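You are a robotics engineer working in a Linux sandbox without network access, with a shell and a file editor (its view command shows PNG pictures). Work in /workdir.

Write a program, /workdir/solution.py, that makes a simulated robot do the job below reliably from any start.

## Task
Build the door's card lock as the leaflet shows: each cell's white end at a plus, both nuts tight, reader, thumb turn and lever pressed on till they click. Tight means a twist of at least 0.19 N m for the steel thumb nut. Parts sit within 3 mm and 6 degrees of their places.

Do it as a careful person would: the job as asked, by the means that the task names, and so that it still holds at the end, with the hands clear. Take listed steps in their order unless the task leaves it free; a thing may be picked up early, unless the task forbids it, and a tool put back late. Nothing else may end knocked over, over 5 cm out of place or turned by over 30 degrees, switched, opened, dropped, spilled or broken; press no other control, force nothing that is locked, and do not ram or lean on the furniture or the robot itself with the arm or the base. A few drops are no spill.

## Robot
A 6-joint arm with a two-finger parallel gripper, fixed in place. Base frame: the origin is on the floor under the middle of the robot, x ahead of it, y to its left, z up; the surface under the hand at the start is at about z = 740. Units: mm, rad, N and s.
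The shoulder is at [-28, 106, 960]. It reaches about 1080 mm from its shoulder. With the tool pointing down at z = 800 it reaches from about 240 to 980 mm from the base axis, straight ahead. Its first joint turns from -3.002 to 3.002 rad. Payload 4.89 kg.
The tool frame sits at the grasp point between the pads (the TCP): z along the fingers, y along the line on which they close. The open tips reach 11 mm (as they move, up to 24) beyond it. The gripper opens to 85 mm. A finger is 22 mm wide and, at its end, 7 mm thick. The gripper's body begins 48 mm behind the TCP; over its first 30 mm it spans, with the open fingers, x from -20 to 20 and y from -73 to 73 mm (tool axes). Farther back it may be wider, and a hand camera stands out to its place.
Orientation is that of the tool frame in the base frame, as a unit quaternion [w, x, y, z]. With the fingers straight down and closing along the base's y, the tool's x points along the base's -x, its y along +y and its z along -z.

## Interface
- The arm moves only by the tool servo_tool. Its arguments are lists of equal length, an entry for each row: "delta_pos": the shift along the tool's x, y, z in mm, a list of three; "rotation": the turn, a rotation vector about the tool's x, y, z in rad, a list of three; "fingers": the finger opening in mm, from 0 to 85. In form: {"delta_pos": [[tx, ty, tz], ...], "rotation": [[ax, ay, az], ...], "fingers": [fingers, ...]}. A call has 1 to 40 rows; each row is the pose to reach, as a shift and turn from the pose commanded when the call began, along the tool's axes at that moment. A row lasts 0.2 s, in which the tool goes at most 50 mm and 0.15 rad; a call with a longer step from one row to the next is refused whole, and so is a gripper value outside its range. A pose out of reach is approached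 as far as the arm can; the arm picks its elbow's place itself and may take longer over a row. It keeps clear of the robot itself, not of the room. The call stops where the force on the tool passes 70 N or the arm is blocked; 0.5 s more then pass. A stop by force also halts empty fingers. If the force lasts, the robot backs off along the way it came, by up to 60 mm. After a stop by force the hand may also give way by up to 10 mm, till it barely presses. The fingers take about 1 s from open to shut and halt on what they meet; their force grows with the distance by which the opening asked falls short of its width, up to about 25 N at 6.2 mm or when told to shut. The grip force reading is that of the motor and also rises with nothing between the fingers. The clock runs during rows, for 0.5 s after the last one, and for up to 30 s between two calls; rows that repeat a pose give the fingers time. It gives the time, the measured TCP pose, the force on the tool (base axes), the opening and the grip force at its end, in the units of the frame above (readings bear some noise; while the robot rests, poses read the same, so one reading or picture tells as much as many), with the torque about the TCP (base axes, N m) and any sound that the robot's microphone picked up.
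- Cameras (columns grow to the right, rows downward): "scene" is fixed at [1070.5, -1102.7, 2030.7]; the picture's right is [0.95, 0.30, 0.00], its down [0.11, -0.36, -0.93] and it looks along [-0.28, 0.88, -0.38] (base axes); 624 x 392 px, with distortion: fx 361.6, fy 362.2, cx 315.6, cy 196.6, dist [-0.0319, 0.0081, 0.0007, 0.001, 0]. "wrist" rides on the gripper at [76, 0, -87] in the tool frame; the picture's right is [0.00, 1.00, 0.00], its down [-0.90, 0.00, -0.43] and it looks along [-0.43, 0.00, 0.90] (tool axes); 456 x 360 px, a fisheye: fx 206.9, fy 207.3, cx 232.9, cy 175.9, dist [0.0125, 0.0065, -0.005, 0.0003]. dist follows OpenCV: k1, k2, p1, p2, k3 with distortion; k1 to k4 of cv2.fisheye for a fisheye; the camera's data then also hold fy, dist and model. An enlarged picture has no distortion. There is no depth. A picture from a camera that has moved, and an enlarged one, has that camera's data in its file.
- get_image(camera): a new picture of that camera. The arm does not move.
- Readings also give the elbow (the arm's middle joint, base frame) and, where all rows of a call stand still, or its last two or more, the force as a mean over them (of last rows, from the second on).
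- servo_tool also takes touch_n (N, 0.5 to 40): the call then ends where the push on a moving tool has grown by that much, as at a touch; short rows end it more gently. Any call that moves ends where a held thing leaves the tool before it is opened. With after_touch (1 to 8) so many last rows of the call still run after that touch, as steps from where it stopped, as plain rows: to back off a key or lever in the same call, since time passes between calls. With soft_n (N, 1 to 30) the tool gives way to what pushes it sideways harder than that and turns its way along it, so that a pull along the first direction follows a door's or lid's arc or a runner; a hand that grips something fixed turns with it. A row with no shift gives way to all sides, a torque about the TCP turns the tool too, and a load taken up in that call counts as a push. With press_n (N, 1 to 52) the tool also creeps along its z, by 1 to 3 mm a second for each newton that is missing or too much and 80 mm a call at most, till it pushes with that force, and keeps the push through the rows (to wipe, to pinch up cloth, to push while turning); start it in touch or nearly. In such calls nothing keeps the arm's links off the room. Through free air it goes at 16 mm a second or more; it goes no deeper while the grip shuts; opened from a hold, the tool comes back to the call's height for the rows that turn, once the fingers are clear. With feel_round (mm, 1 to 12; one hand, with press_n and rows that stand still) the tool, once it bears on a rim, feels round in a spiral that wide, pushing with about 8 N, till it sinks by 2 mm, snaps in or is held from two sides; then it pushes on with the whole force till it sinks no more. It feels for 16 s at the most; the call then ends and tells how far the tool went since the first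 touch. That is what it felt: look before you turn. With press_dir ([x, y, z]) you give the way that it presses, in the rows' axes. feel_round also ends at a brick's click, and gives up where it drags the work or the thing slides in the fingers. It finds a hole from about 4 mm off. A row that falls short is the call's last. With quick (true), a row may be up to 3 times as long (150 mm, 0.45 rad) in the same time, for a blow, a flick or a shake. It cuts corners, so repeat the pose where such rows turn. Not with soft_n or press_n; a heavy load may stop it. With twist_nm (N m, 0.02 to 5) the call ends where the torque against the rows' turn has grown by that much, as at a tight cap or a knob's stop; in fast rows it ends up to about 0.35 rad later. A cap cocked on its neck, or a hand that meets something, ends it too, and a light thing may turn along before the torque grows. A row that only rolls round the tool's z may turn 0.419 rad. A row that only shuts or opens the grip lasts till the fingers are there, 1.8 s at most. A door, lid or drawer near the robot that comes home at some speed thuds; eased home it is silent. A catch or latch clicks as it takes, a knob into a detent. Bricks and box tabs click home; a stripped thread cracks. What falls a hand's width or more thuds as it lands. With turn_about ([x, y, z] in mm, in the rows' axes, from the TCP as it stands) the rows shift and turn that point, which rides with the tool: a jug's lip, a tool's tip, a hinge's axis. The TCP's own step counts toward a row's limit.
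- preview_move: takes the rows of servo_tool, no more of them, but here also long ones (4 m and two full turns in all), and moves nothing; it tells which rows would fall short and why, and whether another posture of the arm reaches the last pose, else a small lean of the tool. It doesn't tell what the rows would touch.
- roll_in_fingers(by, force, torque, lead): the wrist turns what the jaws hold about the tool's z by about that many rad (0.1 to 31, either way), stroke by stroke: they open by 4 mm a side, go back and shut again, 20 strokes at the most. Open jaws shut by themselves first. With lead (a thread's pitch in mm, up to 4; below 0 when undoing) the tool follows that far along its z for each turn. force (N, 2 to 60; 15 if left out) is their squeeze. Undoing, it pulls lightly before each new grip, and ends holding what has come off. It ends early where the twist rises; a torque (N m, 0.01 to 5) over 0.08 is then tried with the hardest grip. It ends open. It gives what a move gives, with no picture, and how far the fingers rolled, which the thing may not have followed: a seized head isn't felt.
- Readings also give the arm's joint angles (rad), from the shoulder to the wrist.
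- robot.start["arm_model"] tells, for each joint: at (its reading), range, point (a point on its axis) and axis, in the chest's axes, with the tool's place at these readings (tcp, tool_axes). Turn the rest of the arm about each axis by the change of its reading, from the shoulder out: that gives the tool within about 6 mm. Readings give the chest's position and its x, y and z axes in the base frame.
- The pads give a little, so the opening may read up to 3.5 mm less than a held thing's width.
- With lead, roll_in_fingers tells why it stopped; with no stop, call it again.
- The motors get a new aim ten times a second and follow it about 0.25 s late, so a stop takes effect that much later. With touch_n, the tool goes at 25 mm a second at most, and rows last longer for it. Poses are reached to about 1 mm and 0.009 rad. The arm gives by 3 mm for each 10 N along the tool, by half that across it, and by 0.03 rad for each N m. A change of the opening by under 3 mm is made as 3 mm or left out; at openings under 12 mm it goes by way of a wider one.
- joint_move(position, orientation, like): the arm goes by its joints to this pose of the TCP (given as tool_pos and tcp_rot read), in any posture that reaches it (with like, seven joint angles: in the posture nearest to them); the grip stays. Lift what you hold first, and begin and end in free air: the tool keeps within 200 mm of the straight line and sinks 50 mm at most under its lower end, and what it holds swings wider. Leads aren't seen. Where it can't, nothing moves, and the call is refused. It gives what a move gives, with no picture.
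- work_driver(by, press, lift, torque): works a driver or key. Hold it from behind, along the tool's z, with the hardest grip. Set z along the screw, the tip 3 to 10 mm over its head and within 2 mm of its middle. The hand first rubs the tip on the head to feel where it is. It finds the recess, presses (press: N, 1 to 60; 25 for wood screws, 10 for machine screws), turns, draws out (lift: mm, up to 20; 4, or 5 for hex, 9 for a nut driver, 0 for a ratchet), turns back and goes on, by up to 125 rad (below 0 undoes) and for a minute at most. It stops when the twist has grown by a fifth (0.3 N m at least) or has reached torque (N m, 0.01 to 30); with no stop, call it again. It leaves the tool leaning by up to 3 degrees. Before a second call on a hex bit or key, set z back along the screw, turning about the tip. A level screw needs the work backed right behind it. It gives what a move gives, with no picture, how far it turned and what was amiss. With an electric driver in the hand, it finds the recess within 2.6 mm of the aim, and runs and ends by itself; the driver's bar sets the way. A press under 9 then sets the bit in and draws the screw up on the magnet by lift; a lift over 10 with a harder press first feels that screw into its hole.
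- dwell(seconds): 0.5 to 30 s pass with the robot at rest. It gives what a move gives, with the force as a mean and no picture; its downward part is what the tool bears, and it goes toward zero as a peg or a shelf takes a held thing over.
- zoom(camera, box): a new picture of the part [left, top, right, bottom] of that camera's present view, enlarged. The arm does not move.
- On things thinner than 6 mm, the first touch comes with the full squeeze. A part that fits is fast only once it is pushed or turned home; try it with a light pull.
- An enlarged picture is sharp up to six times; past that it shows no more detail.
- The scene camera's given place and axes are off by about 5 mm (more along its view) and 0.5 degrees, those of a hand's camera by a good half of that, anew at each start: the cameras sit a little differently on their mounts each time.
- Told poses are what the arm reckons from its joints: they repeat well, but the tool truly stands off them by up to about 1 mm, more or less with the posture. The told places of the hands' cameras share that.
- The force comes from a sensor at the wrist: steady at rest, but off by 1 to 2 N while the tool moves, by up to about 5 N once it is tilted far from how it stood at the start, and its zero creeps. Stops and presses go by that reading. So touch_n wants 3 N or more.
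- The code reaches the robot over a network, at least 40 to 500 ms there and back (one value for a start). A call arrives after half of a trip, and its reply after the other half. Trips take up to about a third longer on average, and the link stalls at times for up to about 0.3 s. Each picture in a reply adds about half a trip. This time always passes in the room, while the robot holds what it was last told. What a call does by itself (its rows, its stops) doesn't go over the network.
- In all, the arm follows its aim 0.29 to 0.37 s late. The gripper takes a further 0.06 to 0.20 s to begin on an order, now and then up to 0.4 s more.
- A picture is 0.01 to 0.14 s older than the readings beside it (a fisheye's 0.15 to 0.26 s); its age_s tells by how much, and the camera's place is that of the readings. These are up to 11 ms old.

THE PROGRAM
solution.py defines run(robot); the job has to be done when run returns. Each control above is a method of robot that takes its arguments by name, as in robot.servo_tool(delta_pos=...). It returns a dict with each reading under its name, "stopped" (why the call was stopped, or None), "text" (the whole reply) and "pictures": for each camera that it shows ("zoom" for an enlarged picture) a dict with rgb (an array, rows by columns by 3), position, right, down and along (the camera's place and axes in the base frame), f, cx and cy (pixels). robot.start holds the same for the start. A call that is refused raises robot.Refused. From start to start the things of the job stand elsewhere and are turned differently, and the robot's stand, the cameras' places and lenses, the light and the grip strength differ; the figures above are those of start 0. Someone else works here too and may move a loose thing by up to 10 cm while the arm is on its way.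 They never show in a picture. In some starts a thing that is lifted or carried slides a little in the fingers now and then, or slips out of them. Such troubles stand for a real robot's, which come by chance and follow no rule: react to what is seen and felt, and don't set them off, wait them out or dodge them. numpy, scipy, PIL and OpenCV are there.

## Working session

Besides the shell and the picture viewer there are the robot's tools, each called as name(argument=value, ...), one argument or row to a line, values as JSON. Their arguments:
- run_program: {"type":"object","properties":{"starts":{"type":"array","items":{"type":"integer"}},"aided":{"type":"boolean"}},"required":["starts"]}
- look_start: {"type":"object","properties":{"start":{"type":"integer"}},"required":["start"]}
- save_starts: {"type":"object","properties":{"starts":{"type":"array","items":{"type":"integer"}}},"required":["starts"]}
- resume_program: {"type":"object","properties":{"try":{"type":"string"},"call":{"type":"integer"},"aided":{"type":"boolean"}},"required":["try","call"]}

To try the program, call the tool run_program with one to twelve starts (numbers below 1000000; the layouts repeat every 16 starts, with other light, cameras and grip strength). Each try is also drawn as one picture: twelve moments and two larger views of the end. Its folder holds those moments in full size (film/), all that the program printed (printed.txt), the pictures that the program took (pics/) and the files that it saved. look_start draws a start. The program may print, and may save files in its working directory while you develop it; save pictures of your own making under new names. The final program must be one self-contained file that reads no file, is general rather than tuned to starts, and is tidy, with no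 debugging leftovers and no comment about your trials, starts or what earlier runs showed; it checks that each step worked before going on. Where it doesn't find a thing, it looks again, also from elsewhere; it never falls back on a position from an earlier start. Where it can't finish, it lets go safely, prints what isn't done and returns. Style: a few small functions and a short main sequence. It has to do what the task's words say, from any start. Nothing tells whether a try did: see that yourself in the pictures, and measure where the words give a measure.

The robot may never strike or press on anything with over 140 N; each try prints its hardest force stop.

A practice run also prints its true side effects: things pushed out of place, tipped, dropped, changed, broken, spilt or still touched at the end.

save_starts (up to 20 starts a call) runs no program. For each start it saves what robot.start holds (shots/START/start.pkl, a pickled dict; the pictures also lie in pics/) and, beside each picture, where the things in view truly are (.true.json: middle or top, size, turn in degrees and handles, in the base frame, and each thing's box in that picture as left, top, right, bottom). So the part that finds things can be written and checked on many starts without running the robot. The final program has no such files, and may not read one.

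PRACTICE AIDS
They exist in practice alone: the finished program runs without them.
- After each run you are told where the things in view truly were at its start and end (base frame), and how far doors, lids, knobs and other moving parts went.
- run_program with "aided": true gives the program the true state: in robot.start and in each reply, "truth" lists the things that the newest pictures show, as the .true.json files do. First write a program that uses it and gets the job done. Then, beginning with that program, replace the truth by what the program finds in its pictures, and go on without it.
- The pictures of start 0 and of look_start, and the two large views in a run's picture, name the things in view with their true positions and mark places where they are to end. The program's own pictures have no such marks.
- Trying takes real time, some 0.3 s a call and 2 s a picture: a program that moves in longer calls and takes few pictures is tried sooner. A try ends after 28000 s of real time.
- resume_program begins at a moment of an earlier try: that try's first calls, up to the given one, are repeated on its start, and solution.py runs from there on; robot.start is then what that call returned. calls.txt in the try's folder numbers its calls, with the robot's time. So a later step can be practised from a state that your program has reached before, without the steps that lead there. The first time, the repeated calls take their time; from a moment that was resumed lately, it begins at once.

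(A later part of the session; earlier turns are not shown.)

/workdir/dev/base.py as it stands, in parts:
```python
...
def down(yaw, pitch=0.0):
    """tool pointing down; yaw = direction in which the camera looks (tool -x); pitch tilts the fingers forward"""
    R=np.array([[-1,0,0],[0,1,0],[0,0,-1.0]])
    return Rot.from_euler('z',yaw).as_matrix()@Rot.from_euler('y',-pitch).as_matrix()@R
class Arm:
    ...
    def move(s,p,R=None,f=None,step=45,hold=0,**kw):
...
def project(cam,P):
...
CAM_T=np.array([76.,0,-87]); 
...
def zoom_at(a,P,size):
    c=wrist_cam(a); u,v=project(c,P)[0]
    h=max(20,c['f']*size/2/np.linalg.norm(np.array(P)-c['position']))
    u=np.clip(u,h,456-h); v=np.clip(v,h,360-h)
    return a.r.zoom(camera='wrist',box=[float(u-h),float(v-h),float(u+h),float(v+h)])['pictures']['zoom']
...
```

View /workdir/pics/m1.png

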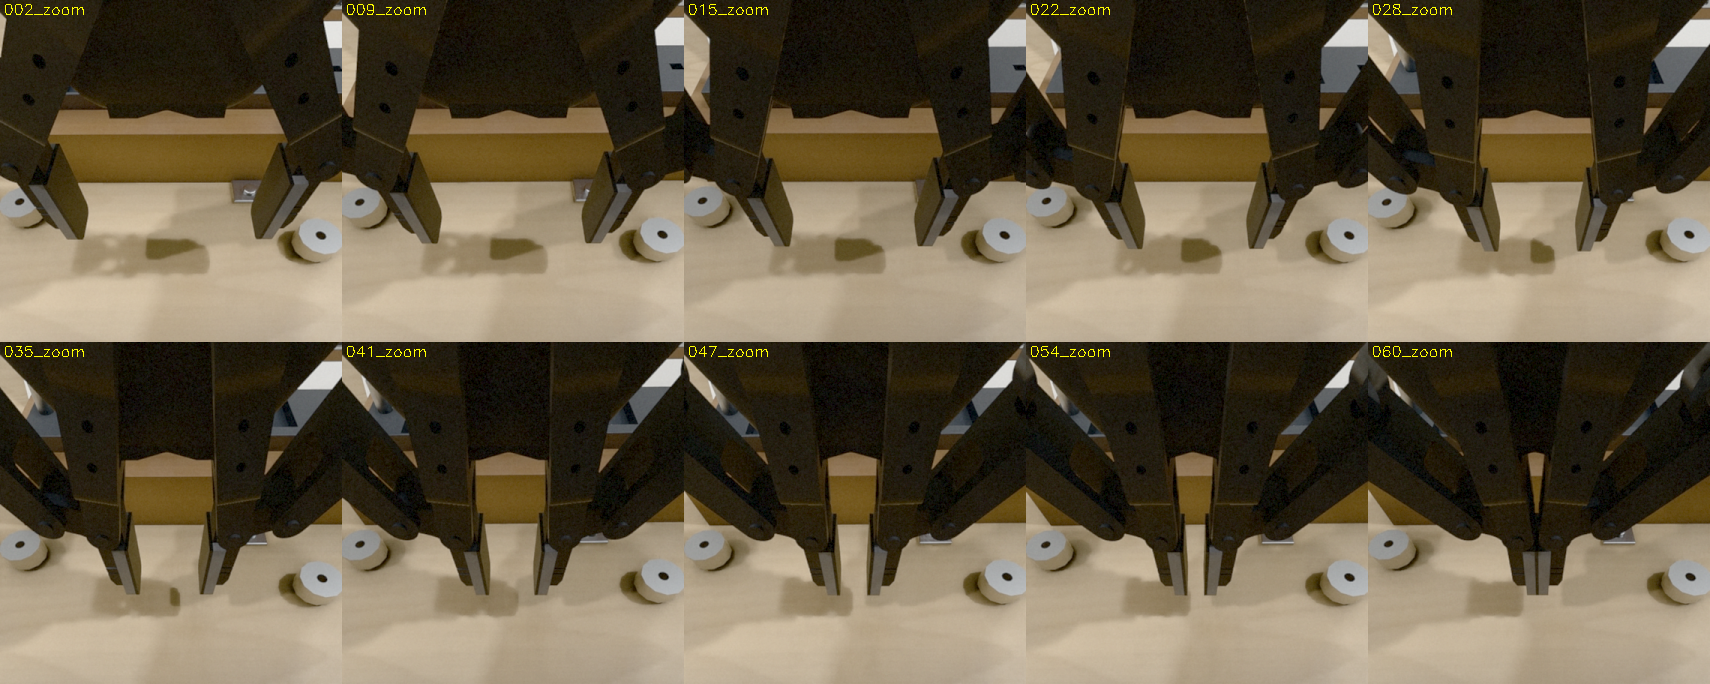

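```bash
cd /workdir
cat dev/base.py > solution.py; cat >> solution.py <<'E'
import time
def run(robot):
    np.set_printoptions(precision=4,suppress=True,linewidth=200)
    a=Arm(robot)
    R=down(0.0)
    a.move([700,-30,880],R,f=85,hold=2)
    rng=np.random.default_rng(0)
    cp,cR=a.p,a.R
    t0=time.time()
    def go(d,w,rows=None,hold=1):
        nonlocal cp,cR
        d=np.array(d,float);w=np.array(w,float)
        D=[d.tolist()]*(1+hold);W=[w.tolist()]*(1+hold)
        if rows: D=[(d+r[0]).tolist() for r in rows]+D; W=[(w+r[1]).tolist() for r in rows]+W
        a.last=robot.servo_tool(delta_pos=D,rotation=W,fingers=[85]*len(D))
        cp=cp+cR@d; cR=cR@Rot.from_rotvec(w).as_matrix()
        print(d.round(2),w.round(3),'err',(a.p-cp).round(2),(1000*Rot.from_matrix(a.R@cR.T).as_rotvec()).round(1))
    for s in (10,4,2,1.2):
        print('size',s)
        for i in range(6):
            d=rng.normal(size=3); d*=s/np.linalg.norm(d)
            go(d,[0,0,0])
    print('rot')
    for s in (0.05,0.02,0.01,0.005,0.002):
        for i in range(3):
            d=rng.normal(size=3); d*=s/np.linalg.norm(d)
            go([0,0,0],d)
    print('small with detour')
    for i in range(8):
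        d=rng.normal(size=3)*0.3; w=rng.normal(size=3)*0.002
        go(d,w,rows=[(np.array([0,0,-3.]),np.zeros(3))]*2)
    print('hold 4')
    for i in range(6):
        d=rng.normal(size=3); d*=10/np.linalg.norm(d)
        go(d,[0,0,0],hold=5)
    print(time.time()-t0)
    k=0
    for P in ([740,-220,785],[740,-150,785],[740,-70,785],[740,40,785]):
        for yaw,tilt,dist,pitch in ((0,0.1,200,0),(0,0.7,200,0.2),(1.57,0.2,160,0),(1.57,0.7,200,0.1),(-1.57,0.2,160,0),(-1.57,0.7,200,0.1)):
            R=down(yaw,pitch); fw=np.array([np.cos(yaw),np.sin(yaw),0])
            C=np.array(P,float)+dist*(np.array([0,0,np.cos(tilt)])-np.sin(tilt)*fw)
            if abs(yaw-getattr(a,'yaw',0))>2: a.move(a.p,down(0))
            a.yaw=yaw
            a.move(C-R@CAM_T,R,hold=3)
            z=zoom_at(a,P,110)
            if k==0:
                zoom_at(a,P,55); zoom_at(a,P,250); robot.get_image(camera='wrist')
            k+=1
    print(time.time()-t0)
E
```

```text
(no output)
```

run_program(
  starts=[7],
)

```text
start 7: the program ran to its end; ended at 198 s after 109 calls; force stops 0; side effects: none; picture: runs/008_start7/film.png
truly, at the start (base frame, mm): long spindle middle [694.0, -336.0, 783.0], turned -81.0 degrees; short spindle middle [701.0, -379.0, 777.0], turned -81.0 degrees; spring cassette middle [530.0, -405.0, 746.0], turned 114.0 degrees; clutch motor middle [533.0, -283.0, 750.0], turned 72.0 degrees; circuit board middle [508.0, 255.0, 746.0], turned -172.0 degrees; cell holder middle [503.0, 151.0, 745.0], turned 75.0 degrees; green cell middle [651.0, 199.0, 747.0], turned -55.0 degrees; green cell middle [809.0, 199.0, 747.0], turned 26.0 degrees; green cell middle [714.0, 93.0, 747.0], turned -180.0 degrees; green cell middle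 [793.0, 77.0, 747.0], turned 131.0 degrees; lock cover middle [495.0, -71.0, 754.0], turned -88.0 degrees; nylon bush middle [584.0, 145.0, 744.0], turned -75.0 degrees; steel thumb nut middle [628.0, 72.0, 747.0], turned 137.0 degrees; steel thumb nut middle [600.0, -125.0, 747.0], turned -66.0 degrees; card reader middle [448.0, -413.0, 747.0], turned -87.0 degrees; thumb turn middle [611.0, -253.0, 754.0], turned 83.0 degrees
truly, at the end (base frame, mm): long spindle middle [694.0, -336.0, 783.0], turned -81.0 degrees; spring cassette middle [530.0, -405.0, 746.0], turned 114.0 degrees; clutch motor middle [533.0, -283.0, 750.0], turned 72.0 degrees; circuit board middle [508.0, 255.0, 746.0], turned -172.0 degrees; cell holder middle [503.0, 151.0, 745.0], turned 75.0 degrees; green cell middle [651.0, 199.0, 747.0], turned -55.0 degrees; green cell middle [809.0, 199.0, 747.0], turned 26.0 degrees; green cell middle [714.0, 93.0, 747.0], turned -180.0 degrees; green cell middle [793.0, 77.0, 747.0], turned 131.0 degrees; lock cover middle [495.0, -71.0, 754.0], turned -88.0 degrees; nylon bush middle [584.0, 145.0, 744.0], turned -75.0 degrees; steel thumb nut middle [628.0, 72.0, 747.0], turned 137.0 degrees; steel thumb nut middle [600.0, -125.0, 747.0], turned -66.0 degrees; card reader middle [448.0, -413.0, 747.0], turned -87.0 degrees; thumb turn middle [611.0, -253.0, 754.0], turned 83.0 degrees; lever handle middle [657.0, -432.0, 791.0], turned -81.0 degrees
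97] [0. 0. 0.] err [0.2  0.4  0.32] [0. 0. 0.]
[-0.92  0.61 -0.48] [0. 0. 0.] err [-0.12  0.69 -0.06] [0. 0. 0.]
[0.88 0.73 0.35] [0. 0. 0.] err [0.07 0.46 0.49] [0. 0. 0.]
[-1.15  0.03  0.36] [0. 0. 0.] err [-0.28  0.03 -0.26] [0. 0. 0.]
rot
[0. 0. 0.] [ 0.023 -0.014  0.042] err [-0.48  0.13 -0.16] [-2.9  0.3 -4. ]
[0. 0. 0.] [-0.038 -0.019  0.027] err [-0.48  0.23 -0.26] [-4.3  4.4 -5.9]
[0. 0. 0.] [0.001 0.05  0.005] err [-0.58  0.53  0.34] [-3.   2.5 -1.5]
[0. 0. 0.] [-0.01  -0.006 -0.017] err [-0.58  0.23  0.44] [-2.7 -3.3 -1.9]
[0. 0. 0.] [-0.017  0.008  0.008] err [-0.48  0.13  0.04] [-5.3  3.  -4.3]
[0. 0. 0.] [ 0.011 -0.007  0.015] err [-0.58  0.13 -0.06] [-1.5  0.9 -3.4]
[0. 0. 0.] [-0.002  0.009 -0.003] err [-0.38  0.13 -0.06] [-3.5  5.6 -6.1]
[0. 0. 0.] [-0.006  0.002  0.008] err [-0.38  0.03  0.04] [2.7 1.4 1.8]
[0. 0. 0.] [ 0.001 -0.004 -0.009] err [-0.48  0.13  0.04] [-2.3 -0.1 -7.2]
[0. 0. 0.] [-0.004  0.001  0.003] err [-0.48  0.13  0.04] [-6.2 -1.3 -4.4]
[0. 0. 0.] [-0.001 -0.004  0.003] err [-0.48  0.13  0.04] [-6.5  2.4 -1.1]
[0. 0. 0.] [-0.004 -0.002  0.002] err [-0.48  0.03  0.04] [-4.5 -1.3  0.8]
[0. 0. 0.] [-0.002  0.    -0.   ] err [-0.48  0.03  0.04] [-6.5 -1.5  0.3]
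[0. 0. 0.] [ 0.001 -0.001  0.002] err [-0.48  0.03  0.04] [-5.5 -1.   2. ]
[0. 0. 0.] [ 0.001 -0.001  0.002] err [-0.18  0.83  0.04] [-4.7 -0.  -6.3]
small with detour
[0.22 0.25 0.35] [0.002 0.002 0.   ] err [ 0.32  0.64 -0.42] [-3.2  0.1 -6.2]
[-0.43 -0.04 -0.23] [-0.003  0.001 -0.001] err [-0.11  0.73 -0.34] [-6.1 -0.1 -7.4]
[-0.31 -0.31  0.08] [ 0.001  0.003 -0.   ] err [-0.29  0.96 -0.04] [ 0.7  3.  -7.4]
[0.31 0.42 0.35] [-0.005  0.002  0.001] err [0.09 0.3  0.38] [-4.3  0.9 -6.8]
[0.13 0.11 0.11] [ 0.001 -0.001 -0.004] err [ 0.11  0.28 -0.32] [-3.5  1.5 -0.6]
[-0.03 -0.24  0.32] [-0.001  0.    -0.002] err [0.1  0.5  0.22] [-4.1  1.5 -2.2]
[-0.15 -0.   -0.45] [ 0.001 -0.    -0.002] err [-0.16  0.64 -0.02] [-3.6  1.7 -4.6]
[-0.72  0.15 -0.09] [-0.001 -0.     0.004] err [-0.19  1.04 -0.01] [-4.5  2.1 -0.9]
hold 4
[-0.33  0.58 -9.98] [0. 0. 0.] err [-0.2   0.5  -0.29] [-4.5  2.1 -0.9]
[7.6  4.23 4.92] [0. 0. 0.] err [-0.39  0.74  0.18] [-4.5  2.1 -0.9]
[0.48 9.26 3.75] [0. 0. 0.] err [-0.19  0.79  0.55] [-4.5  2.1 -0.9]
[ 3.82 -0.95 -9.19] [0. 0. 0.] err [-0.04  1.21 -0.15] [-4.5  2.1 -0.9]
[ 4.67 -8.78 -1.09] [0. 0. 0.] err [-0.    0.53  0.01] [-4.5  2.1 -0.9]
[-1.67 -8.5   5.  ] [0. 0. 0.] err [0.08 0.87 0.66] [-4.5  2.1 -0.9]
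36.09074902534485
96.07289934158325
```

```bash
cd /workdir; cat runs/008_start7/printed.txt
```

```text
size 10
[ 1.89 -1.98  9.62] [0. 0. 0.] err [-0.44 -0.11 -0.18] [0. 0. 0.]
[ 1.6  -8.18  5.52] [0. 0. 0.] err [-0.26  0.27  0.45] [0. 0. 0.]
[ 7.42  5.39 -4.  ] [0. 0. 0.] err [-0.23  0.4  -0.14] [-2. -0. -0.]
[-8.97 -4.42  0.29] [0. 0. 0.] err [-1.    0.3   0.34] [0. 0. 0.]
[-8.78 -0.83 -4.71] [0. 0. 0.] err [-0.08  0.21  0.21] [0. 0. 0.]
[-7.58 -5.64 -3.28] [0. 0. 0.] err [-0.17  0.33 -0.28] [-0.  2.  0.]
size 4
[ 1.46  3.7  -0.46] [0. 0. 0.] err [-0.4   0.54  0.47] [0. 0. 0.]
[ 3.5  -1.71  0.9 ] [0. 0. 0.] err [-0.5   0.05  0.58] [0. 0. 0.]
[ 3.08  0.32 -2.53] [0. 0. 0.] err [-0.42  0.94 -0.15] [0. 0. 0.]
[-3.5  -1.74  0.84] [0. 0. 0.] err [0.08 0.67 0.38] [0. 0. 0.]
[-3.87 -0.8  -0.61] [0. 0. 0.] err [-0.4   0.76 -0.04] [0. 0. 0.]
[3.17 1.26 2.08] [0. 0. 0.] err [-0.32  0.71  0.25] [0. 0. 0.]
size 2
[-1.27 -0.25  1.52] [0. 0. 0.] err [-0.8   0.26  0.57] [0. 0. 0.]
[ 1.21 -1.02  1.23] [0. 0. 0.] err [-0.19  0.58  0.1 ] [0. 0. 0.]
[1.71 0.99 0.34] [0. 0. 0.] err [-0.29  0.89  0.44] [0. 0. 0.]
[-0.25  1.18  1.59] [0. 0. 0.] err [0.36 0.61 0.13] [0. 0. 0.]
[1.6  1.16 0.32] [0. 0. 0.] err [-0.25  0.15  0.25] [0. 0. 0.]
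[-1.76 -0.01  0.95] [0. 0. 0.] err [-0.51  0.15  0.1 ] [0. 0. 0.]
size 1.2
[-1.09  0.34  0.36] [0. 0. 0.] err [-0.2   0.21 -0.04] [0. 0. 0.]
[ 0.55 -0.93 -0.52] [0. 0. 0.] err [-0.35  0.35  0.34] [0. 0. 0.]
[-0.24 -0.66  0.97] [0. 0. 0.] err [0.2  0.4  0.32] [0. 0. 0.]
[-0.92  0.61 -0.48] [0. 0. 0.] err [-0.12  0.69 -0.06] [0. 0. 0.]
[0.88 0.73 0.35] [0. 0. 0.] err [0.07 0.46 0.49] [0. 0. 0.]
[-1.15  0.03  0.36] [0. 0. 0.] err [-0.28  0.03 -0.26] [0. 0. 0.]
rot
[0. 0. 0.] [ 0.023 -0.014  0.042] err [-0.48  0.13 -0.16] [-2.9  0.3 -4. ]
[0. 0. 0.] [-0.038 -0.019  0.027] err [-0.48  0.23 -0.26] [-4.3  4.4 -5.9]
[0. 0. 0.] [0.001 0.05  0.005] err [-0.58  0.53  0.34] [-3.   2.5 -1.5]
[0. 0. 0.] [-0.01  -0.006 -0.017] err [-0.58  0.23  0.44] [-2.7 -3.3 -1.9]
[0. 0. 0.] [-0.017  0.008  0.008] err [-0.48  0.13  0.04] [-5.3  3.  -4.3]
[0. 0. 0.] [ 0.011 -0.007  0.015] err [-0.58  0.13 -0.06] [-1.5  0.9 -3.4]
[0. 0. 0.] [-0.002  0.009 -0.003] err [-0.38  0.13 -0.06] [-3.5  5.6 -6.1]
[0. 0. 0.] [-0.006  0.002  0.008] err [-0.38  0.03  0.04] [2.7 1.4 1.8]
[0. 0. 0.] [ 0.001 -0.004 -0.009] err [-0.48  0.13  0.04] [-2.3 -0.1 -7.2]
[0. 0. 0.] [-0.004  0.001  0.003] err [-0.48  0.13  0.04] [-6.2 -1.3 -4.4]
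[0. 0. 0.] [-0.001 -0.004  0.003] err [-0.48  0.13  0.04] [-6.5  2.4 -1.1]
[0. 0. 0.] [-0.004 -0.002  0.002] err [-0.48  0.03  0.04] [-4.5 -1.3  0.8]
[0. 0. 0.] [-0.002  0.    -0.   ] err [-0.48  0.03  0.04] [-6.5 -1.5  0.3]
[0. 0. 0.] [ 0.001 -0.001  0.002] err [-0.48  0.03  0.04] [-5.5 -1.   2. ]
[0. 0. 0.] [ 0.001 -0.001  0.002] err [-0.18  0.83  0.04] [-4.7 -0.  -6.3]
small with detour
[0.22 0.25 0.35] [0.002 0.002 0.   ] err [ 0.32  0.64 -0.42] [-3.2  0.1 -6.2]
[-0.43 -0.04 -0.23] [-0.003  0.001 -0.001] err [-0.11  0.73 -0.34] [-6.1 -0.1 -7.4]
[-0.31 -0.31  0.08] [ 0.001  0.003 -0.   ] err [-0.29  0.96 -0.04] [ 0.7  3.  -7.4]
[0.31 0.42 0.35] [-0.005  0.002  0.001] err [0.09 0.3  0.38] [-4.3  0.9 -6.8]
[0.13 0.11 0.11] [ 0.001 -0.001 -0.004] err [ 0.11  0.28 -0.32] [-3.5  1.5 -0.6]
[-0.03 -0.24  0.32] [-0.001  0.    -0.002] err [0.1  0.5  0.22] [-4.1  1.5 -2.2]
[-0.15 -0.   -0.45] [ 0.001 -0.    -0.002] err [-0.16  0.64 -0.02] [-3.6  1.7 -4.6]
[-0.72  0.15 -0.09] [-0.001 -0.     0.004] err [-0.19  1.04 -0.01] [-4.5  2.1 -0.9]
hold 4
[-0.33  0.58 -9.98] [0. 0. 0.] err [-0.2   0.5  -0.29] [-4.5  2.1 -0.9]
[7.6  4.23 4.92] [0. 0. 0.] err [-0.39  0.74  0.18] [-4.5  2.1 -0.9]
[0.48 9.26 3.75] [0. 0. 0.] err [-0.19  0.79  0.55] [-4.5  2.1 -0.9]
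[ 3.82 -0.95 -9.19] [0. 0. 0.] err [-0.04  1.21 -0.15] [-4.5  2.1 -0.9]
[ 4.67 -8.78 -1.09] [0. 0. 0.] err [-0.    0.53  0.01] [-4.5  2.1 -0.9]
[-1.67 -8.5   5.  ] [0. 0. 0.] err [0.08 0.87 0.66] [-4.5  2.1 -0.9]
36.09074902534485
96.07289934158325
```

```bash
cd /workdir; cat dev/base.py > solution.py; cat >> solution.py <<'E'
def run(robot):
    np.set_printoptions(precision=4,suppress=True,linewidth=200)
    a=Arm(robot)
    a.move([700,-30,880],down(0.5),f=85,hold=2)
    p0,R0=a.p,a.R
    def go(d,w,hold=1,**kw):
        D=[list(d)]*(1+hold);W=[list(w)]*(1+hold)
        a.last=robot.servo_tool(delta_pos=D,rotation=W,fingers=[85]*len(D),**kw)
        print(d,w,'base',(a.p-p0).round(2),'tool',(R0.T@(a.p-p0)).round(2),'rot',(1000*Rot.from_matrix(R0.T@a.R).as_rotvec()).round(0),a.last['joint angles'])
    Z=[0,0,0]
    for i in range(14): go([0.3,0,0],Z)
    for i in range(8): go([0,0.3,0],Z)
    for i in range(6): go([0,0,0.3],Z)
    for i in range(8): go(Z,[0,0,0.003])
    for i in range(8): go(Z,[0.003,0,0])
    for d in (5.3,-5.3,10.5,10.5,-21,40.25,-40.25): go([d,0,0],Z)
    for i in range(5): go([0.3,0,0],Z,touch_n=10)
    for i in range(5): go([0.3,0,0],Z,soft_n=10)
E
```

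```text
(no output)
```

run_program(
  starts=[7],
)

```text
start 7: the program ran to its end; ended at 95 s after 62 calls; force stops 0; side effects: none; picture: runs/009_start7/film.png
truly, at the start (base frame, mm): long spindle middle [694.0, -336.0, 783.0], turned -81.0 degrees; short spindle middle [701.0, -379.0, 777.0], turned -81.0 degrees; spring cassette middle [530.0, -405.0, 746.0], turned 114.0 degrees; clutch motor middle [533.0, -283.0, 750.0], turned 72.0 degrees; circuit board middle [508.0, 255.0, 746.0], turned -172.0 degrees; cell holder middle [503.0, 151.0, 745.0], turned 75.0 degrees; green cell middle [651.0, 199.0, 747.0], turned -55.0 degrees; green cell middle [809.0, 199.0, 747.0], turned 26.0 degrees; green cell middle [714.0, 93.0, 747.0], turned -180.0 degrees; green cell middle [793.0, 77.0, 747.0], turned 131.0 degrees; lock cover middle [495.0, -71.0, 754.0], turned -88.0 degrees; nylon bush middle [584.0, 145.0, 744.0], turned -75.0 degrees; steel thumb nut middle [628.0, 72.0, 747.0], turned 137.0 degrees; steel thumb nut middle [600.0, -125.0, 747.0], turned -66.0 degrees; card reader middle [448.0, -413.0, 747.0], turned -87.0 degrees; thumb turn middle [611.0, -253.0, 754.0], turned 83.0 degrees
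truly, at the end (base frame, mm): long spindle middle [694.0, -336.0, 783.0], turned -81.0 degrees; short spindle middle [701.0, -379.0, 777.0], turned -81.0 degrees; spring cassette middle [530.0, -405.0, 746.0], turned 114.0 degrees; clutch motor middle [533.0, -283.0, 750.0], turned 72.0 degrees; circuit board middle [508.0, 255.0, 746.0], turned -172.0 degrees; cell holder middle [503.0, 151.0, 745.0], turned 75.0 degrees; green cell middle [651.0, 199.0, 747.0], turned -55.0 degrees; green cell middle [809.0, 199.0, 747.0], turned 26.0 degrees; green cell middle [793.0, 77.0, 747.0], turned 131.0 degrees; lock cover middle [495.0, -71.0, 754.0], turned -88.0 degrees; nylon bush middle [584.0, 145.0, 744.0], turned -75.0 degrees; steel thumb nut middle [628.0, 72.0, 747.0], turned 137.0 degrees; steel thumb nut middle [600.0, -125.0, 747.0], turned -66.0 degrees; card reader middle [448.0, -413.0, 747.0], turned -87.0 degrees; thumb turn middle [611.0, -253.0, 754.0], turned 83.0 degrees; lever handle middle [657.0, -432.0, 791.0], turned -81.0 degrees
tool [4.09 2.11 1.88] rot [20.  3. 27.] [-0.255, 0.475, 0.0, 1.691, 2.18, 1.585, -0.73]
[0, 0, 0] [0.003, 0, 0] base [-4.6 -0.1 -1.9] tool [4.09 2.11 1.88] rot [20.  3. 27.] [-0.255, 0.475, 0.0, 1.691, 2.18, 1.585, -0.73]
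[5.3, 0, 0] [0, 0, 0] base [-8.8 -1.8 -1.9] tool [8.6  2.63 1.86] rot [22.  3. 27.] [-0.26, 0.466, 0.0, 1.705, 2.185, 1.585, -0.733]
[-5.3, 0, 0] [0, 0, 0] base [-4.9  0.1 -2.2] tool [4.26 2.43 2.18] rot [20.  3. 27.] [-0.255, 0.475, 0.0, 1.693, 2.18, 1.585, -0.73]
[10.5, 0, 0] [0, 0, 0] base [-14.1  -4.2  -2. ] tool [14.4   3.06  1.94] rot [20.  3. 27.] [-0.265, 0.456, 0.0, 1.721, 2.192, 1.585, -0.74]
[10.5, 0, 0] [0, 0, 0] base [-23.6  -9.2  -1.4] tool [25.13  3.22  1.29] rot [20.  3. 27.] [-0.278, 0.436, 0.0, 1.749, 2.201, 1.585, -0.752]
[-21, 0, 0] [0, 0, 0] base [-5.   0.4 -2.4] tool [4.21 2.74 2.38] rot [22.  3. 27.] [-0.255, 0.475, 0.0, 1.693, 2.18, 1.585, -0.728]
[40.25, 0, 0] [0, 0, 0] base [-40.3 -17.8  -1.5] tool [43.91  3.66  1.31] rot [24.  4. 27.] [-0.298, 0.405, 0.0, 1.799, 2.22, 1.588, -0.773]
[-40.25, 0, 0] [0, 0, 0] base [-4.8  1.3 -1.7] tool [3.6  3.44 1.69] rot [25.  8. 27.] [-0.251, 0.475, 0.0, 1.689, 2.178, 1.59, -0.726]
[0.3, 0, 0] [0, 0, 0] base [-4.9  1.  -1.6] tool [3.83 3.22 1.59] rot [23.  6. 27.] [-0.251, 0.473, 0.0, 1.691, 2.178, 1.59, -0.726]
[0.3, 0, 0] [0, 0, 0] base [-5.4 -0.1 -1.6] tool [4.8  2.5  1.58] rot [23.  6. 27.] [-0.253, 0.473, 0.0, 1.693, 2.18, 1.59, -0.728]
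[0.3, 0, 0] [0, 0, 0] base [-5.4  0.  -1.6] tool [4.75 2.58 1.58] rot [23.  6. 27.] [-0.253, 0.473, 0.0, 1.693, 2.18, 1.59, -0.728]
[0.3, 0, 0] [0, 0, 0] base [-5.4  0.  -1.6] tool [4.75 2.58 1.58] rot [23.  6. 27.] [-0.253, 0.473, 0.0, 1.693, 2.18, 1.59, -0.728]
[0.3, 0, 0] [0, 0, 0] base [-6.  -0.4 -1.5] tool [5.47 2.52 1.48] rot [23.  6. 27.] [-0.255, 0.471, 0.0, 1.695, 2.18, 1.59, -0.728]
[0.3, 0, 0] [0, 0, 0] base [-6.  -0.3 -1.6] tool [5.42 2.61 1.58] rot [23.  6. 27.] [-0.255, 0.471, 0.0, 1.695, 2.18, 1.59, -0.728]
[0.3, 0, 0] [0, 0, 0] base [-6.  -0.3 -1.6] tool [5.42 2.61 1.58] rot [23.  6. 27.] [-0.255, 0.471, 0.0, 1.695, 2.18, 1.59, -0.728]
[0.3, 0, 0] [0, 0, 0] base [-6.6 -1.2 -1.7] tool [6.38 2.1  1.67] rot [23.  6. 27.] [-0.257, 0.469, 0.0, 1.696, 2.182, 1.59, -0.73]
[0.3, 0, 0] [0, 0, 0] base [-6.6 -1.1 -1.7] tool [6.33 2.19 1.67] rot [23.  6. 27.] [-0.257, 0.469, 0.0, 1.696, 2.182, 1.59, -0.73]
[0.3, 0, 0] [0, 0, 0] base [-6.6 -1.1 -1.7] tool [6.33 2.19 1.67] rot [23.  6. 27.] [-0.257, 0.469, 0.0, 1.696, 2.182, 1.59, -0.73]
```

```bash
cd /workdir; head -42 runs/009_start7/printed.txt
```

```text
[0.3, 0, 0] [0, 0, 0] base [0.  0.1 0. ] tool [-0.05  0.09  0.  ] rot [ 2.  0. -0.] [-0.26, 0.482, 0.0, 1.669, 2.154, 1.569, -0.759]
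[0.3, 0, 0] [0, 0, 0] base [-0.1  0.1  0. ] tool [ 0.04  0.14 -0.  ] rot [ 2.  0. -0.] [-0.26, 0.482, 0.0, 1.669, 2.154, 1.569, -0.759]
[0.3, 0, 0] [0, 0, 0] base [-0.1  0.1  0. ] tool [ 0.04  0.14 -0.  ] rot [0. 0. 0.] [-0.26, 0.482, 0.0, 1.669, 2.154, 1.569, -0.759]
[0.3, 0, 0] [0, 0, 0] base [-0.8 -0.7  0.2] tool [ 1.04 -0.23 -0.2 ] rot [ 2.  0. -0.] [-0.262, 0.482, 0.0, 1.67, 2.155, 1.569, -0.761]
[0.3, 0, 0] [0, 0, 0] base [-0.8 -0.7  0.2] tool [ 1.04 -0.23 -0.2 ] rot [ 2.  0. -0.] [-0.262, 0.482, 0.0, 1.67, 2.154, 1.569, -0.761]
[0.3, 0, 0] [0, 0, 0] base [-0.8 -0.6  0.2] tool [ 0.99 -0.14 -0.2 ] rot [0. 0. 0.] [-0.262, 0.482, 0.0, 1.67, 2.154, 1.569, -0.761]
[0.3, 0, 0] [0, 0, 0] base [-0.8 -0.7  0.2] tool [ 1.04 -0.23 -0.2 ] rot [ 2.  0. -0.] [-0.262, 0.482, 0.0, 1.67, 2.155, 1.569, -0.761]
[0.3, 0, 0] [0, 0, 0] base [-2.3 -0.8  0.1] tool [ 2.4   0.4  -0.11] rot [0. 0. 0.] [-0.262, 0.478, 0.0, 1.676, 2.155, 1.569, -0.761]
[0.3, 0, 0] [0, 0, 0] base [-2.3 -0.7  0.1] tool [ 2.35  0.49 -0.11] rot [0. 0. 0.] [-0.262, 0.478, 0.0, 1.676, 2.155, 1.569, -0.761]
[0.3, 0, 0] [0, 0, 0] base [-2.3 -0.8  0.1] tool [ 2.4   0.4  -0.11] rot [0. 0. 0.] [-0.262, 0.478, 0.0, 1.676, 2.155, 1.569, -0.761]
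[0.3, 0, 0] [0, 0, 0] base [-2.9 -1.4  0.1] tool [ 3.22  0.16 -0.11] rot [0. 0. 0.] [-0.264, 0.476, 0.0, 1.677, 2.157, 1.569, -0.763]
[0.3, 0, 0] [0, 0, 0] base [-2.9 -1.4  0.2] tool [ 3.22  0.16 -0.21] rot [0. 0. 0.] [-0.264, 0.476, 0.0, 1.677, 2.157, 1.569, -0.763]
[0.3, 0, 0] [0, 0, 0] base [-2.9 -1.4  0.1] tool [ 3.22  0.16 -0.11] rot [0. 0. 0.] [-0.264, 0.476, 0.0, 1.677, 2.157, 1.569, -0.763]
[0.3, 0, 0] [0, 0, 0] base [-2.9 -1.4  0.2] tool [ 3.22  0.16 -0.21] rot [0. 0. 0.] [-0.264, 0.476, 0.0, 1.677, 2.157, 1.569, -0.763]
[0, 0.3, 0] [0, 0, 0] base [-2.9 -1.4  0.2] tool [ 3.22  0.16 -0.21] rot [ 2.  0. -0.] [-0.264, 0.476, 0.0, 1.677, 2.157, 1.569, -0.763]
[0, 0.3, 0] [0, 0, 0] base [-3.5 -0.9  0. ] tool [ 3.5   0.89 -0.01] rot [0. 0. 0.] [-0.262, 0.475, 0.0, 1.679, 2.157, 1.569, -0.763]
[0, 0.3, 0] [0, 0, 0] base [-3.5 -0.9 -0.1] tool [3.5  0.89 0.09] rot [0. 0. 0.] [-0.262, 0.475, 0.0, 1.679, 2.157, 1.569, -0.763]
[0, 0.3, 0] [0, 0, 0] base [-3.5 -0.9 -0.1] tool [3.5  0.89 0.09] rot [0. 0. 0.] [-0.262, 0.475, 0.0, 1.679, 2.157, 1.569, -0.763]
[0, 0.3, 0] [0, 0, 0] base [-4.5 -0.1  0.1] tool [ 4.    2.07 -0.12] rot [0. 0. 0.] [-0.262, 0.473, 0.0, 1.682, 2.159, 1.569, -0.761]
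[0, 0.3, 0] [0, 0, 0] base [-4.5 -0.2  0.2] tool [ 4.05  1.98 -0.22] rot [0. 0. 0.] [-0.262, 0.473, 0.0, 1.682, 2.159, 1.569, -0.761]
[0, 0.3, 0] [0, 0, 0] base [-4.5 -0.2  0.1] tool [ 4.05  1.98 -0.12] rot [0. 0. 0.] [-0.262, 0.473, 0.0, 1.682, 2.159, 1.569, -0.761]
[0, 0.3, 0] [0, 0, 0] base [-4.5 -0.2  0.1] tool [ 4.05  1.98 -0.12] rot [0. 0. 0.] [-0.262, 0.473, 0.0, 1.682, 2.159, 1.569, -0.761]
[0, 0, 0.3] [0, 0, 0] base [-4.5 -0.2  0.1] tool [ 4.05  1.98 -0.12] rot [0. 0. 0.] [-0.262, 0.473, 0.0, 1.682, 2.159, 1.569, -0.761]
[0, 0, 0.3] [0, 0, 0] base [-5.1  0.8 -0.8] tool [4.1  3.14 0.79] rot [0. 0. 0.] [-0.262, 0.473, 0.0, 1.686, 2.162, 1.569, -0.761]
[0, 0, 0.3] [0, 0, 0] base [-5.1  0.8 -0.8] tool [4.1  3.14 0.79] rot [0. 0. 0.] [-0.262, 0.473, 0.0, 1.686, 2.162, 1.569, -0.761]
[0, 0, 0.3] [0, 0, 0] base [-5.1  0.8 -0.8] tool [4.1  3.14 0.79] rot [0. 0. 0.] [-0.262, 0.473, 0.0, 1.686, 2.162, 1.569, -0.761]
[0, 0, 0.3] [0, 0, 0] base [-5.1  0.8 -0.8] tool [4.1  3.14 0.79] rot [0. 0. 0.] [-0.262, 0.473, 0.0, 1.686, 2.162, 1.569, -0.761]
[0, 0, 0.3] [0, 0, 0] base [-5.3  0.5 -1.9] tool [4.42 2.97 1.88] rot [0. 0. 0.] [-0.262, 0.475, 0.0, 1.686, 2.164, 1.569, -0.761]
[0, 0, 0] [0, 0, 0.003] base [-5.3  0.5 -1.9] tool [4.42 2.97 1.88] rot [0. 0. 0.] [-0.262, 0.475, 0.0, 1.686, 2.164, 1.569, -0.761]
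[0, 0, 0] [0, 0, 0.003] base [-5.3  0.5 -1.9] tool [4.42 2.97 1.88] rot [ 0. -0.  8.] [-0.262, 0.475, 0.0, 1.686, 2.164, 1.569, -0.752]
[0, 0, 0] [0, 0, 0.003] base [-5.3  0.5 -1.9] tool [4.42 2.97 1.88] rot [ 0. -0.  8.] [-0.262, 0.475, 0.0, 1.686, 2.164, 1.569, -0.752]
[0, 0, 0] [0, 0, 0.003] base [-5.3  0.5 -1.9] tool [4.42 2.97 1.88] rot [ 0. -0.  8.] [-0.262, 0.475, 0.0, 1.686, 2.164, 1.569, -0.752]
[0, 0, 0] [0, 0, 0.003] base [-5.4  0.5 -1.9] tool [4.51 3.02 1.88] rot [ 2.  0. 16.] [-0.262, 0.475, 0.0, 1.686, 2.164, 1.569, -0.744]
[0, 0, 0] [0, 0, 0.003] base [-5.4  0.5 -1.9] tool [4.51 3.02 1.88] rot [ 2.  0. 16.] [-0.262, 0.475, 0.0, 1.686, 2.164, 1.569, -0.744]
[0, 0, 0] [0, 0, 0.003] base [-5.3  0.5 -1.9] tool [4.42 2.97 1.88] rot [ 2.  0. 16.] [-0.262, 0.475, 0.0, 1.686, 2.164, 1.569, -0.744]
[0, 0, 0] [0, 0, 0.003] base [-5.4  0.5 -1.9] tool [4.51 3.02 1.88] rot [ 2.  0. 27.] [-0.262, 0.475, 0.0, 1.686, 2.164, 1.569, -0.735]
[0, 0, 0] [0.003, 0, 0] base [-5.4  0.5 -1.9] tool [4.51 3.02 1.88] rot [ 2.  0. 27.] [-0.262, 0.475, 0.0, 1.686, 2.164, 1.569, -0.735]
[0, 0, 0] [0.003, 0, 0] base [-5.3  0.5 -1.8] tool [4.42 2.97 1.78] rot [ 4.  9. 27.] [-0.258, 0.476, 0.0, 1.681, 2.157, 1.578, -0.731]
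[0, 0, 0] [0.003, 0, 0] base [-4.6 -0.1 -1.9] tool [4.09 2.11 1.88] rot [13.  5. 27.] [-0.257, 0.476, 0.0, 1.686, 2.168, 1.581, -0.731]
[0, 0, 0] [0.003, 0, 0] base [-4.6 -0.2 -1.9] tool [4.14 2.02 1.88] rot [13.  5. 27.] [-0.257, 0.476, 0.0, 1.686, 2.168, 1.581, -0.731]
[0, 0, 0] [0.003, 0, 0] base [-4.5 -0.2 -1.9] tool [4.05 1.98 1.88] rot [13.  5. 27.] [-0.257, 0.476, 0.0, 1.686, 2.168, 1.581, -0.731]
[0, 0, 0] [0.003, 0, 0] base [-4.5 -0.1 -1.9] tool [4.01 2.06 1.88] rot [22.  3. 27.] [-0.255, 0.475, 0.0, 1.691, 2.18, 1.585, -0.73]
```

```bash
cd /workdir
cat > dev/io2.py <<'E'
import json,glob,cv2,numpy as np
def load(f):
    f=f.rsplit('.',1)[0] if f.endswith(('.png','.json')) else f
    c=json.load(open(f+'.json'))
    for k in ('position','right','down','along','dist'):
        if k in c: c[k]=np.array(c[k],float)
    c['rgb']=cv2.imread(f+'.png')[:,:,::-1].copy(); c['file']=f
    return c
def loadall(run,kind='zoom'):
    return [load(f) for f in sorted(glob.glob(f'/workdir/runs/{run}/pics/*_{kind}.png'),key=lambda s:int(s.split('/')[-1].split('_')[0]))]
def tile(ims,cols):
    H=max(i.shape[0] for i in ims);W=max(i.shape[1] for i in ims)
    rows=(len(ims)+cols-1)//cols
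    M=np.zeros((rows*H,cols*W,3),np.uint8)
    for k,i in enumerate(ims):
        if i.ndim==2: i=np.dstack([i]*3)
        M[k//cols*H:k//cols*H+i.shape[0],k%cols*W:k%cols*W+i.shape[1]]=i
    return M
def save(f,rgb): cv2.imwrite('/workdir/pics/'+f,np.ascontiguousarray(rgb[:,:,::-1]) if rgb.ndim==3 else rgb)
E
cat > dev/t1.py <<'E'
import sys; sys.path.insert(0,'/workdir/dev')
from base import *; from io2 import *
Z=loadall('008_start7'); print(len(Z)); 
for z in Z[:4]: print({k:v for k,v in z.items() if k!='rgb'})
# pixel convention: compare zooms of different factor
def warp(src,dst):
    h,w=dst['rgb'].shape[:2]
    u,v=np.meshgrid(np.arange(w),np.arange(h))
    d=((u-dst['cx'])/dst['f'])[...,None]*dst['right']+((v-dst['cy'])/dst['f'])[...,None]*dst['down']+dst['along']
    uv=project(src,(dst['position']+200*d).reshape(-1,3)).reshape(h,w,2).astype(np.float32)
    return cv2.remap(src['rgb'],uv[...,0],uv[...,1],cv2.INTER_CUBIC)
W=loadall('008_start7','wrist')[-1]
for src,dst in((Z[0],Z[1]),(Z[2],Z[1]),(Z[2],Z[0]),(W,Z[0])):
    a=cv2.cvtColor(warp(src,dst),7).astype(np.float32); b=cv2.cvtColor(dst['rgb'],7).astype(np.float32)
    k=dst['f']/src['f']
    b=cv2.GaussianBlur(b,(0,0),k*0.7)
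    M=np.eye(2,3,dtype=np.float32)
    cc,M=cv2.findTransformECC(b,a,M,cv2.MOTION_TRANSLATION)
    print(k,cc,M[:,2],'expect if edge convention',0.5*(k-1))
ims=[z['rgb'][::-1,::-1] for z in Z[:1]+Z[3:]]
save('m.png',cv2.resize(tile(ims,6),None,fx=0.6,fy=0.6,interpolation=cv2.INTER_AREA))
E
python3 dev/t1.py
```

```text
26
{'position': array([ 718.1, -222. ,  982. ]), 'right': array([6.0e-04, 1.0e+00, 3.6e-03]), 'down': array([ 0.9028, -0.002 ,  0.4301]), 'along': array([ 0.4301,  0.003 , -0.9028]), 'f': 689.0, 'cx': 227.6, 'cy': 500.8, 'age_s': 0.22, 'file': '/workdir/runs/008_start7/pics/071_zoom'}
{'position': array([ 718.1, -221.9,  982. ]), 'right': array([5.0e-04, 1.0e+00, 3.7e-03]), 'down': array([ 0.9028, -0.002 ,  0.43  ]), 'along': array([ 0.43  ,  0.003 , -0.9028]), 'f': 1442.4, 'cx': 227.4, 'cy': 752.7, 'age_s': 0.217, 'file': '/workdir/runs/008_start7/pics/072_zoom'}
{'position': array([ 718.1, -222. ,  982. ]), 'right': array([6.0e-04, 1.0e+00, 3.7e-03]), 'down': array([ 0.9028, -0.0021,  0.43  ]), 'along': array([ 0.43  ,  0.003 , -0.9028]), 'f': 224.5, 'cx': 227.7, 'cy': 325.5, 'age_s': 0.228, 'file': '/workdir/runs/008_start7/pics/073_zoom'}
{'position': array([ 609.9, -220.9,  937.6]), 'right': array([-2.e-04,  1.e+00, -5.e-04]), 'down': array([8.004e-01, 4.000e-04, 5.995e-01]), 'along': array([ 5.995e-01, -3.000e-04, -8.004e-01]), 'f': 780.6, 'cx': 228.8, 'cy': 179.5, 'age_s': 0.238, 'file': '/workdir/runs/008_start7/pics/077_zoom'}
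2.0934687953555877 0.9936942374267002 [-0.14152017  0.23111981] expect if edge convention 0.5467343976777939
6.4249443207126955 0.9827630635014026 [-1.6853614 -1.3184277] expect if edge convention 2.7124721603563478
3.069042316258352 0.9931909312632882 [-0.86751056 -0.55092806] expect if edge convention 1.034521158129176
3.33011116481392 0.9816463914608144 [-1.5102793 -1.3027735] expect if edge convention 1.16505558240696
```

View /workdir/pics/m.png

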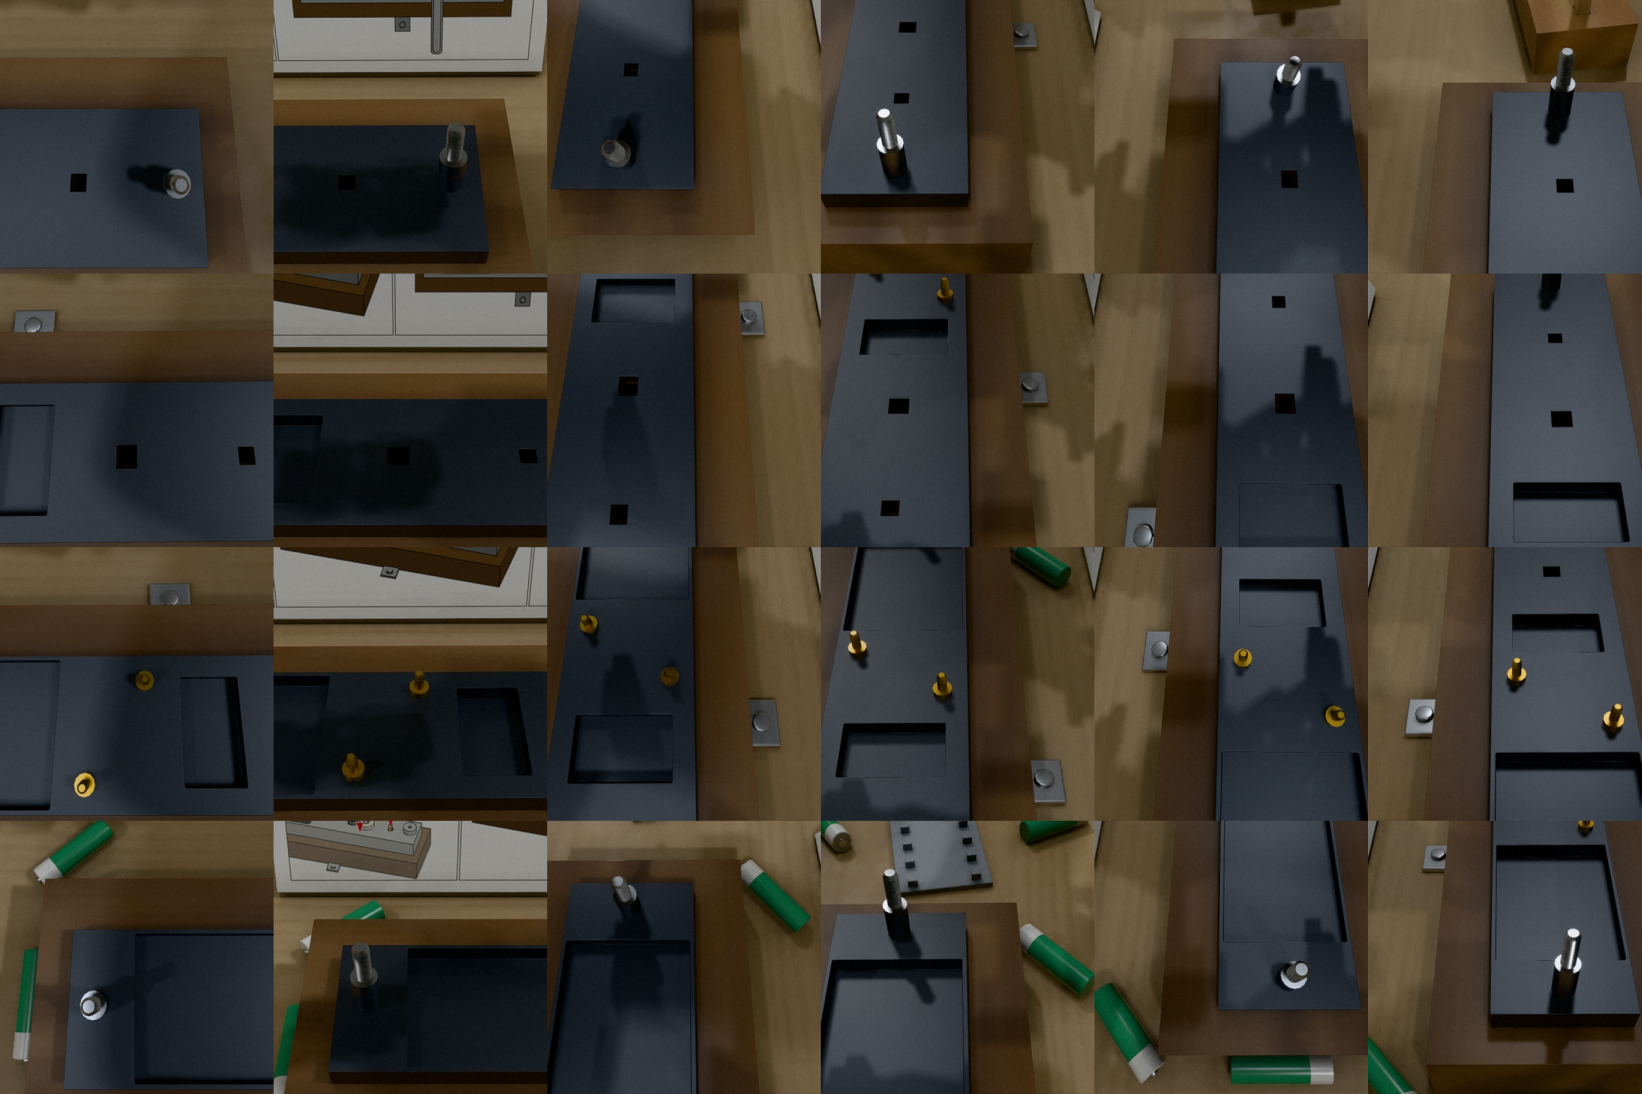

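```bash
cd /workdir; cat > dev/t2.py <<'E'
import sys; sys.path.insert(0,'/workdir/dev')
from base import *; from io2 import *
Z=loadall('008_start7'); Z=Z[:1]+Z[3:]
def ortho(c,x0,x1,y0,y1,z,res):
    # u = -y (right), v = x (up)
    ys=np.arange(y1,y0,-res); xs=np.arange(x1,x0,-res)
    Y,X=np.meshgrid(ys,xs)
    uv=(project(c,np.c_[X.ravel(),Y.ravel(),np.full(X.size,z)])-0.5).reshape(*X.shape,2).astype(np.float32)
    return cv2.remap(c['rgb'],uv[...,0],uv[...,1],cv2.INTER_LINEAR)
for z in (778,780,782,784,786,788):
    a=ortho(Z[6],700,770,-210,-110,z,0.25); b=ortho(Z[7],700,770,-210,-110,z,0.25); c=ortho(Z[9],700,770,-210,-110,z,0.25); d=ortho(Z[11],700,770,-210,-110,z,0.25)
    out=[]
    for im in (a,b,c,d):
        g=cv2.GaussianBlur(im[...,2].astype(np.float32),(0,0),6)[80:240,80:240]
        out.append(np.array(np.unravel_index(g.argmin(),g.shape))*0.25)
    print(z,out)
rows=[]
for z in (783,):
    acc=np.zeros((480,1600,3));n=np.zeros((480,1600,1))
    for i in (0,6,12,18,2,8,14,20):
        o=ortho(Z[i],680,800,-290,110,z,0.25); m=(o.sum(2,keepdims=True)>0)&(n==0); acc+=o*m; n+=m
    rows.append((255*(acc/np.maximum(n,1)/255)**0.6).astype(np.uint8))
im=np.vstack(rows)
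for k in range(0,1600,40): cv2.line(im,(k,0),(k,6 if k%200 else 14),(255,255,0),1)
for k in range(0,480,40): cv2.line(im,(0,k),(8,k),(255,255,0),1)
save('m.png',im)
E
python3 dev/t2.py
```

```text
778 [array([37. , 16.5]), array([29.  , 16.75]), array([38.5,  8.5]), array([37., 26.])]
780 [array([37. , 16.5]), array([30.5 , 16.75]), array([38. , 10.5]), array([36.5 , 24.25])]
782 [array([36.75, 16.75]), array([32.  , 16.75]), array([37.75, 12.25]), array([36.25, 22.5 ])]
784 [array([36.75, 16.75]), array([33.25, 16.75]), array([37.5, 14. ]), array([36., 21.])]
786 [array([36.75, 16.75]), array([34.75, 16.75]), array([37.  , 15.75]), array([35.5 , 19.25])]
788 [array([36.75, 16.75]), array([36.  , 16.75]), array([36.75, 17.5 ]), array([35.25, 17.5 ])]
```

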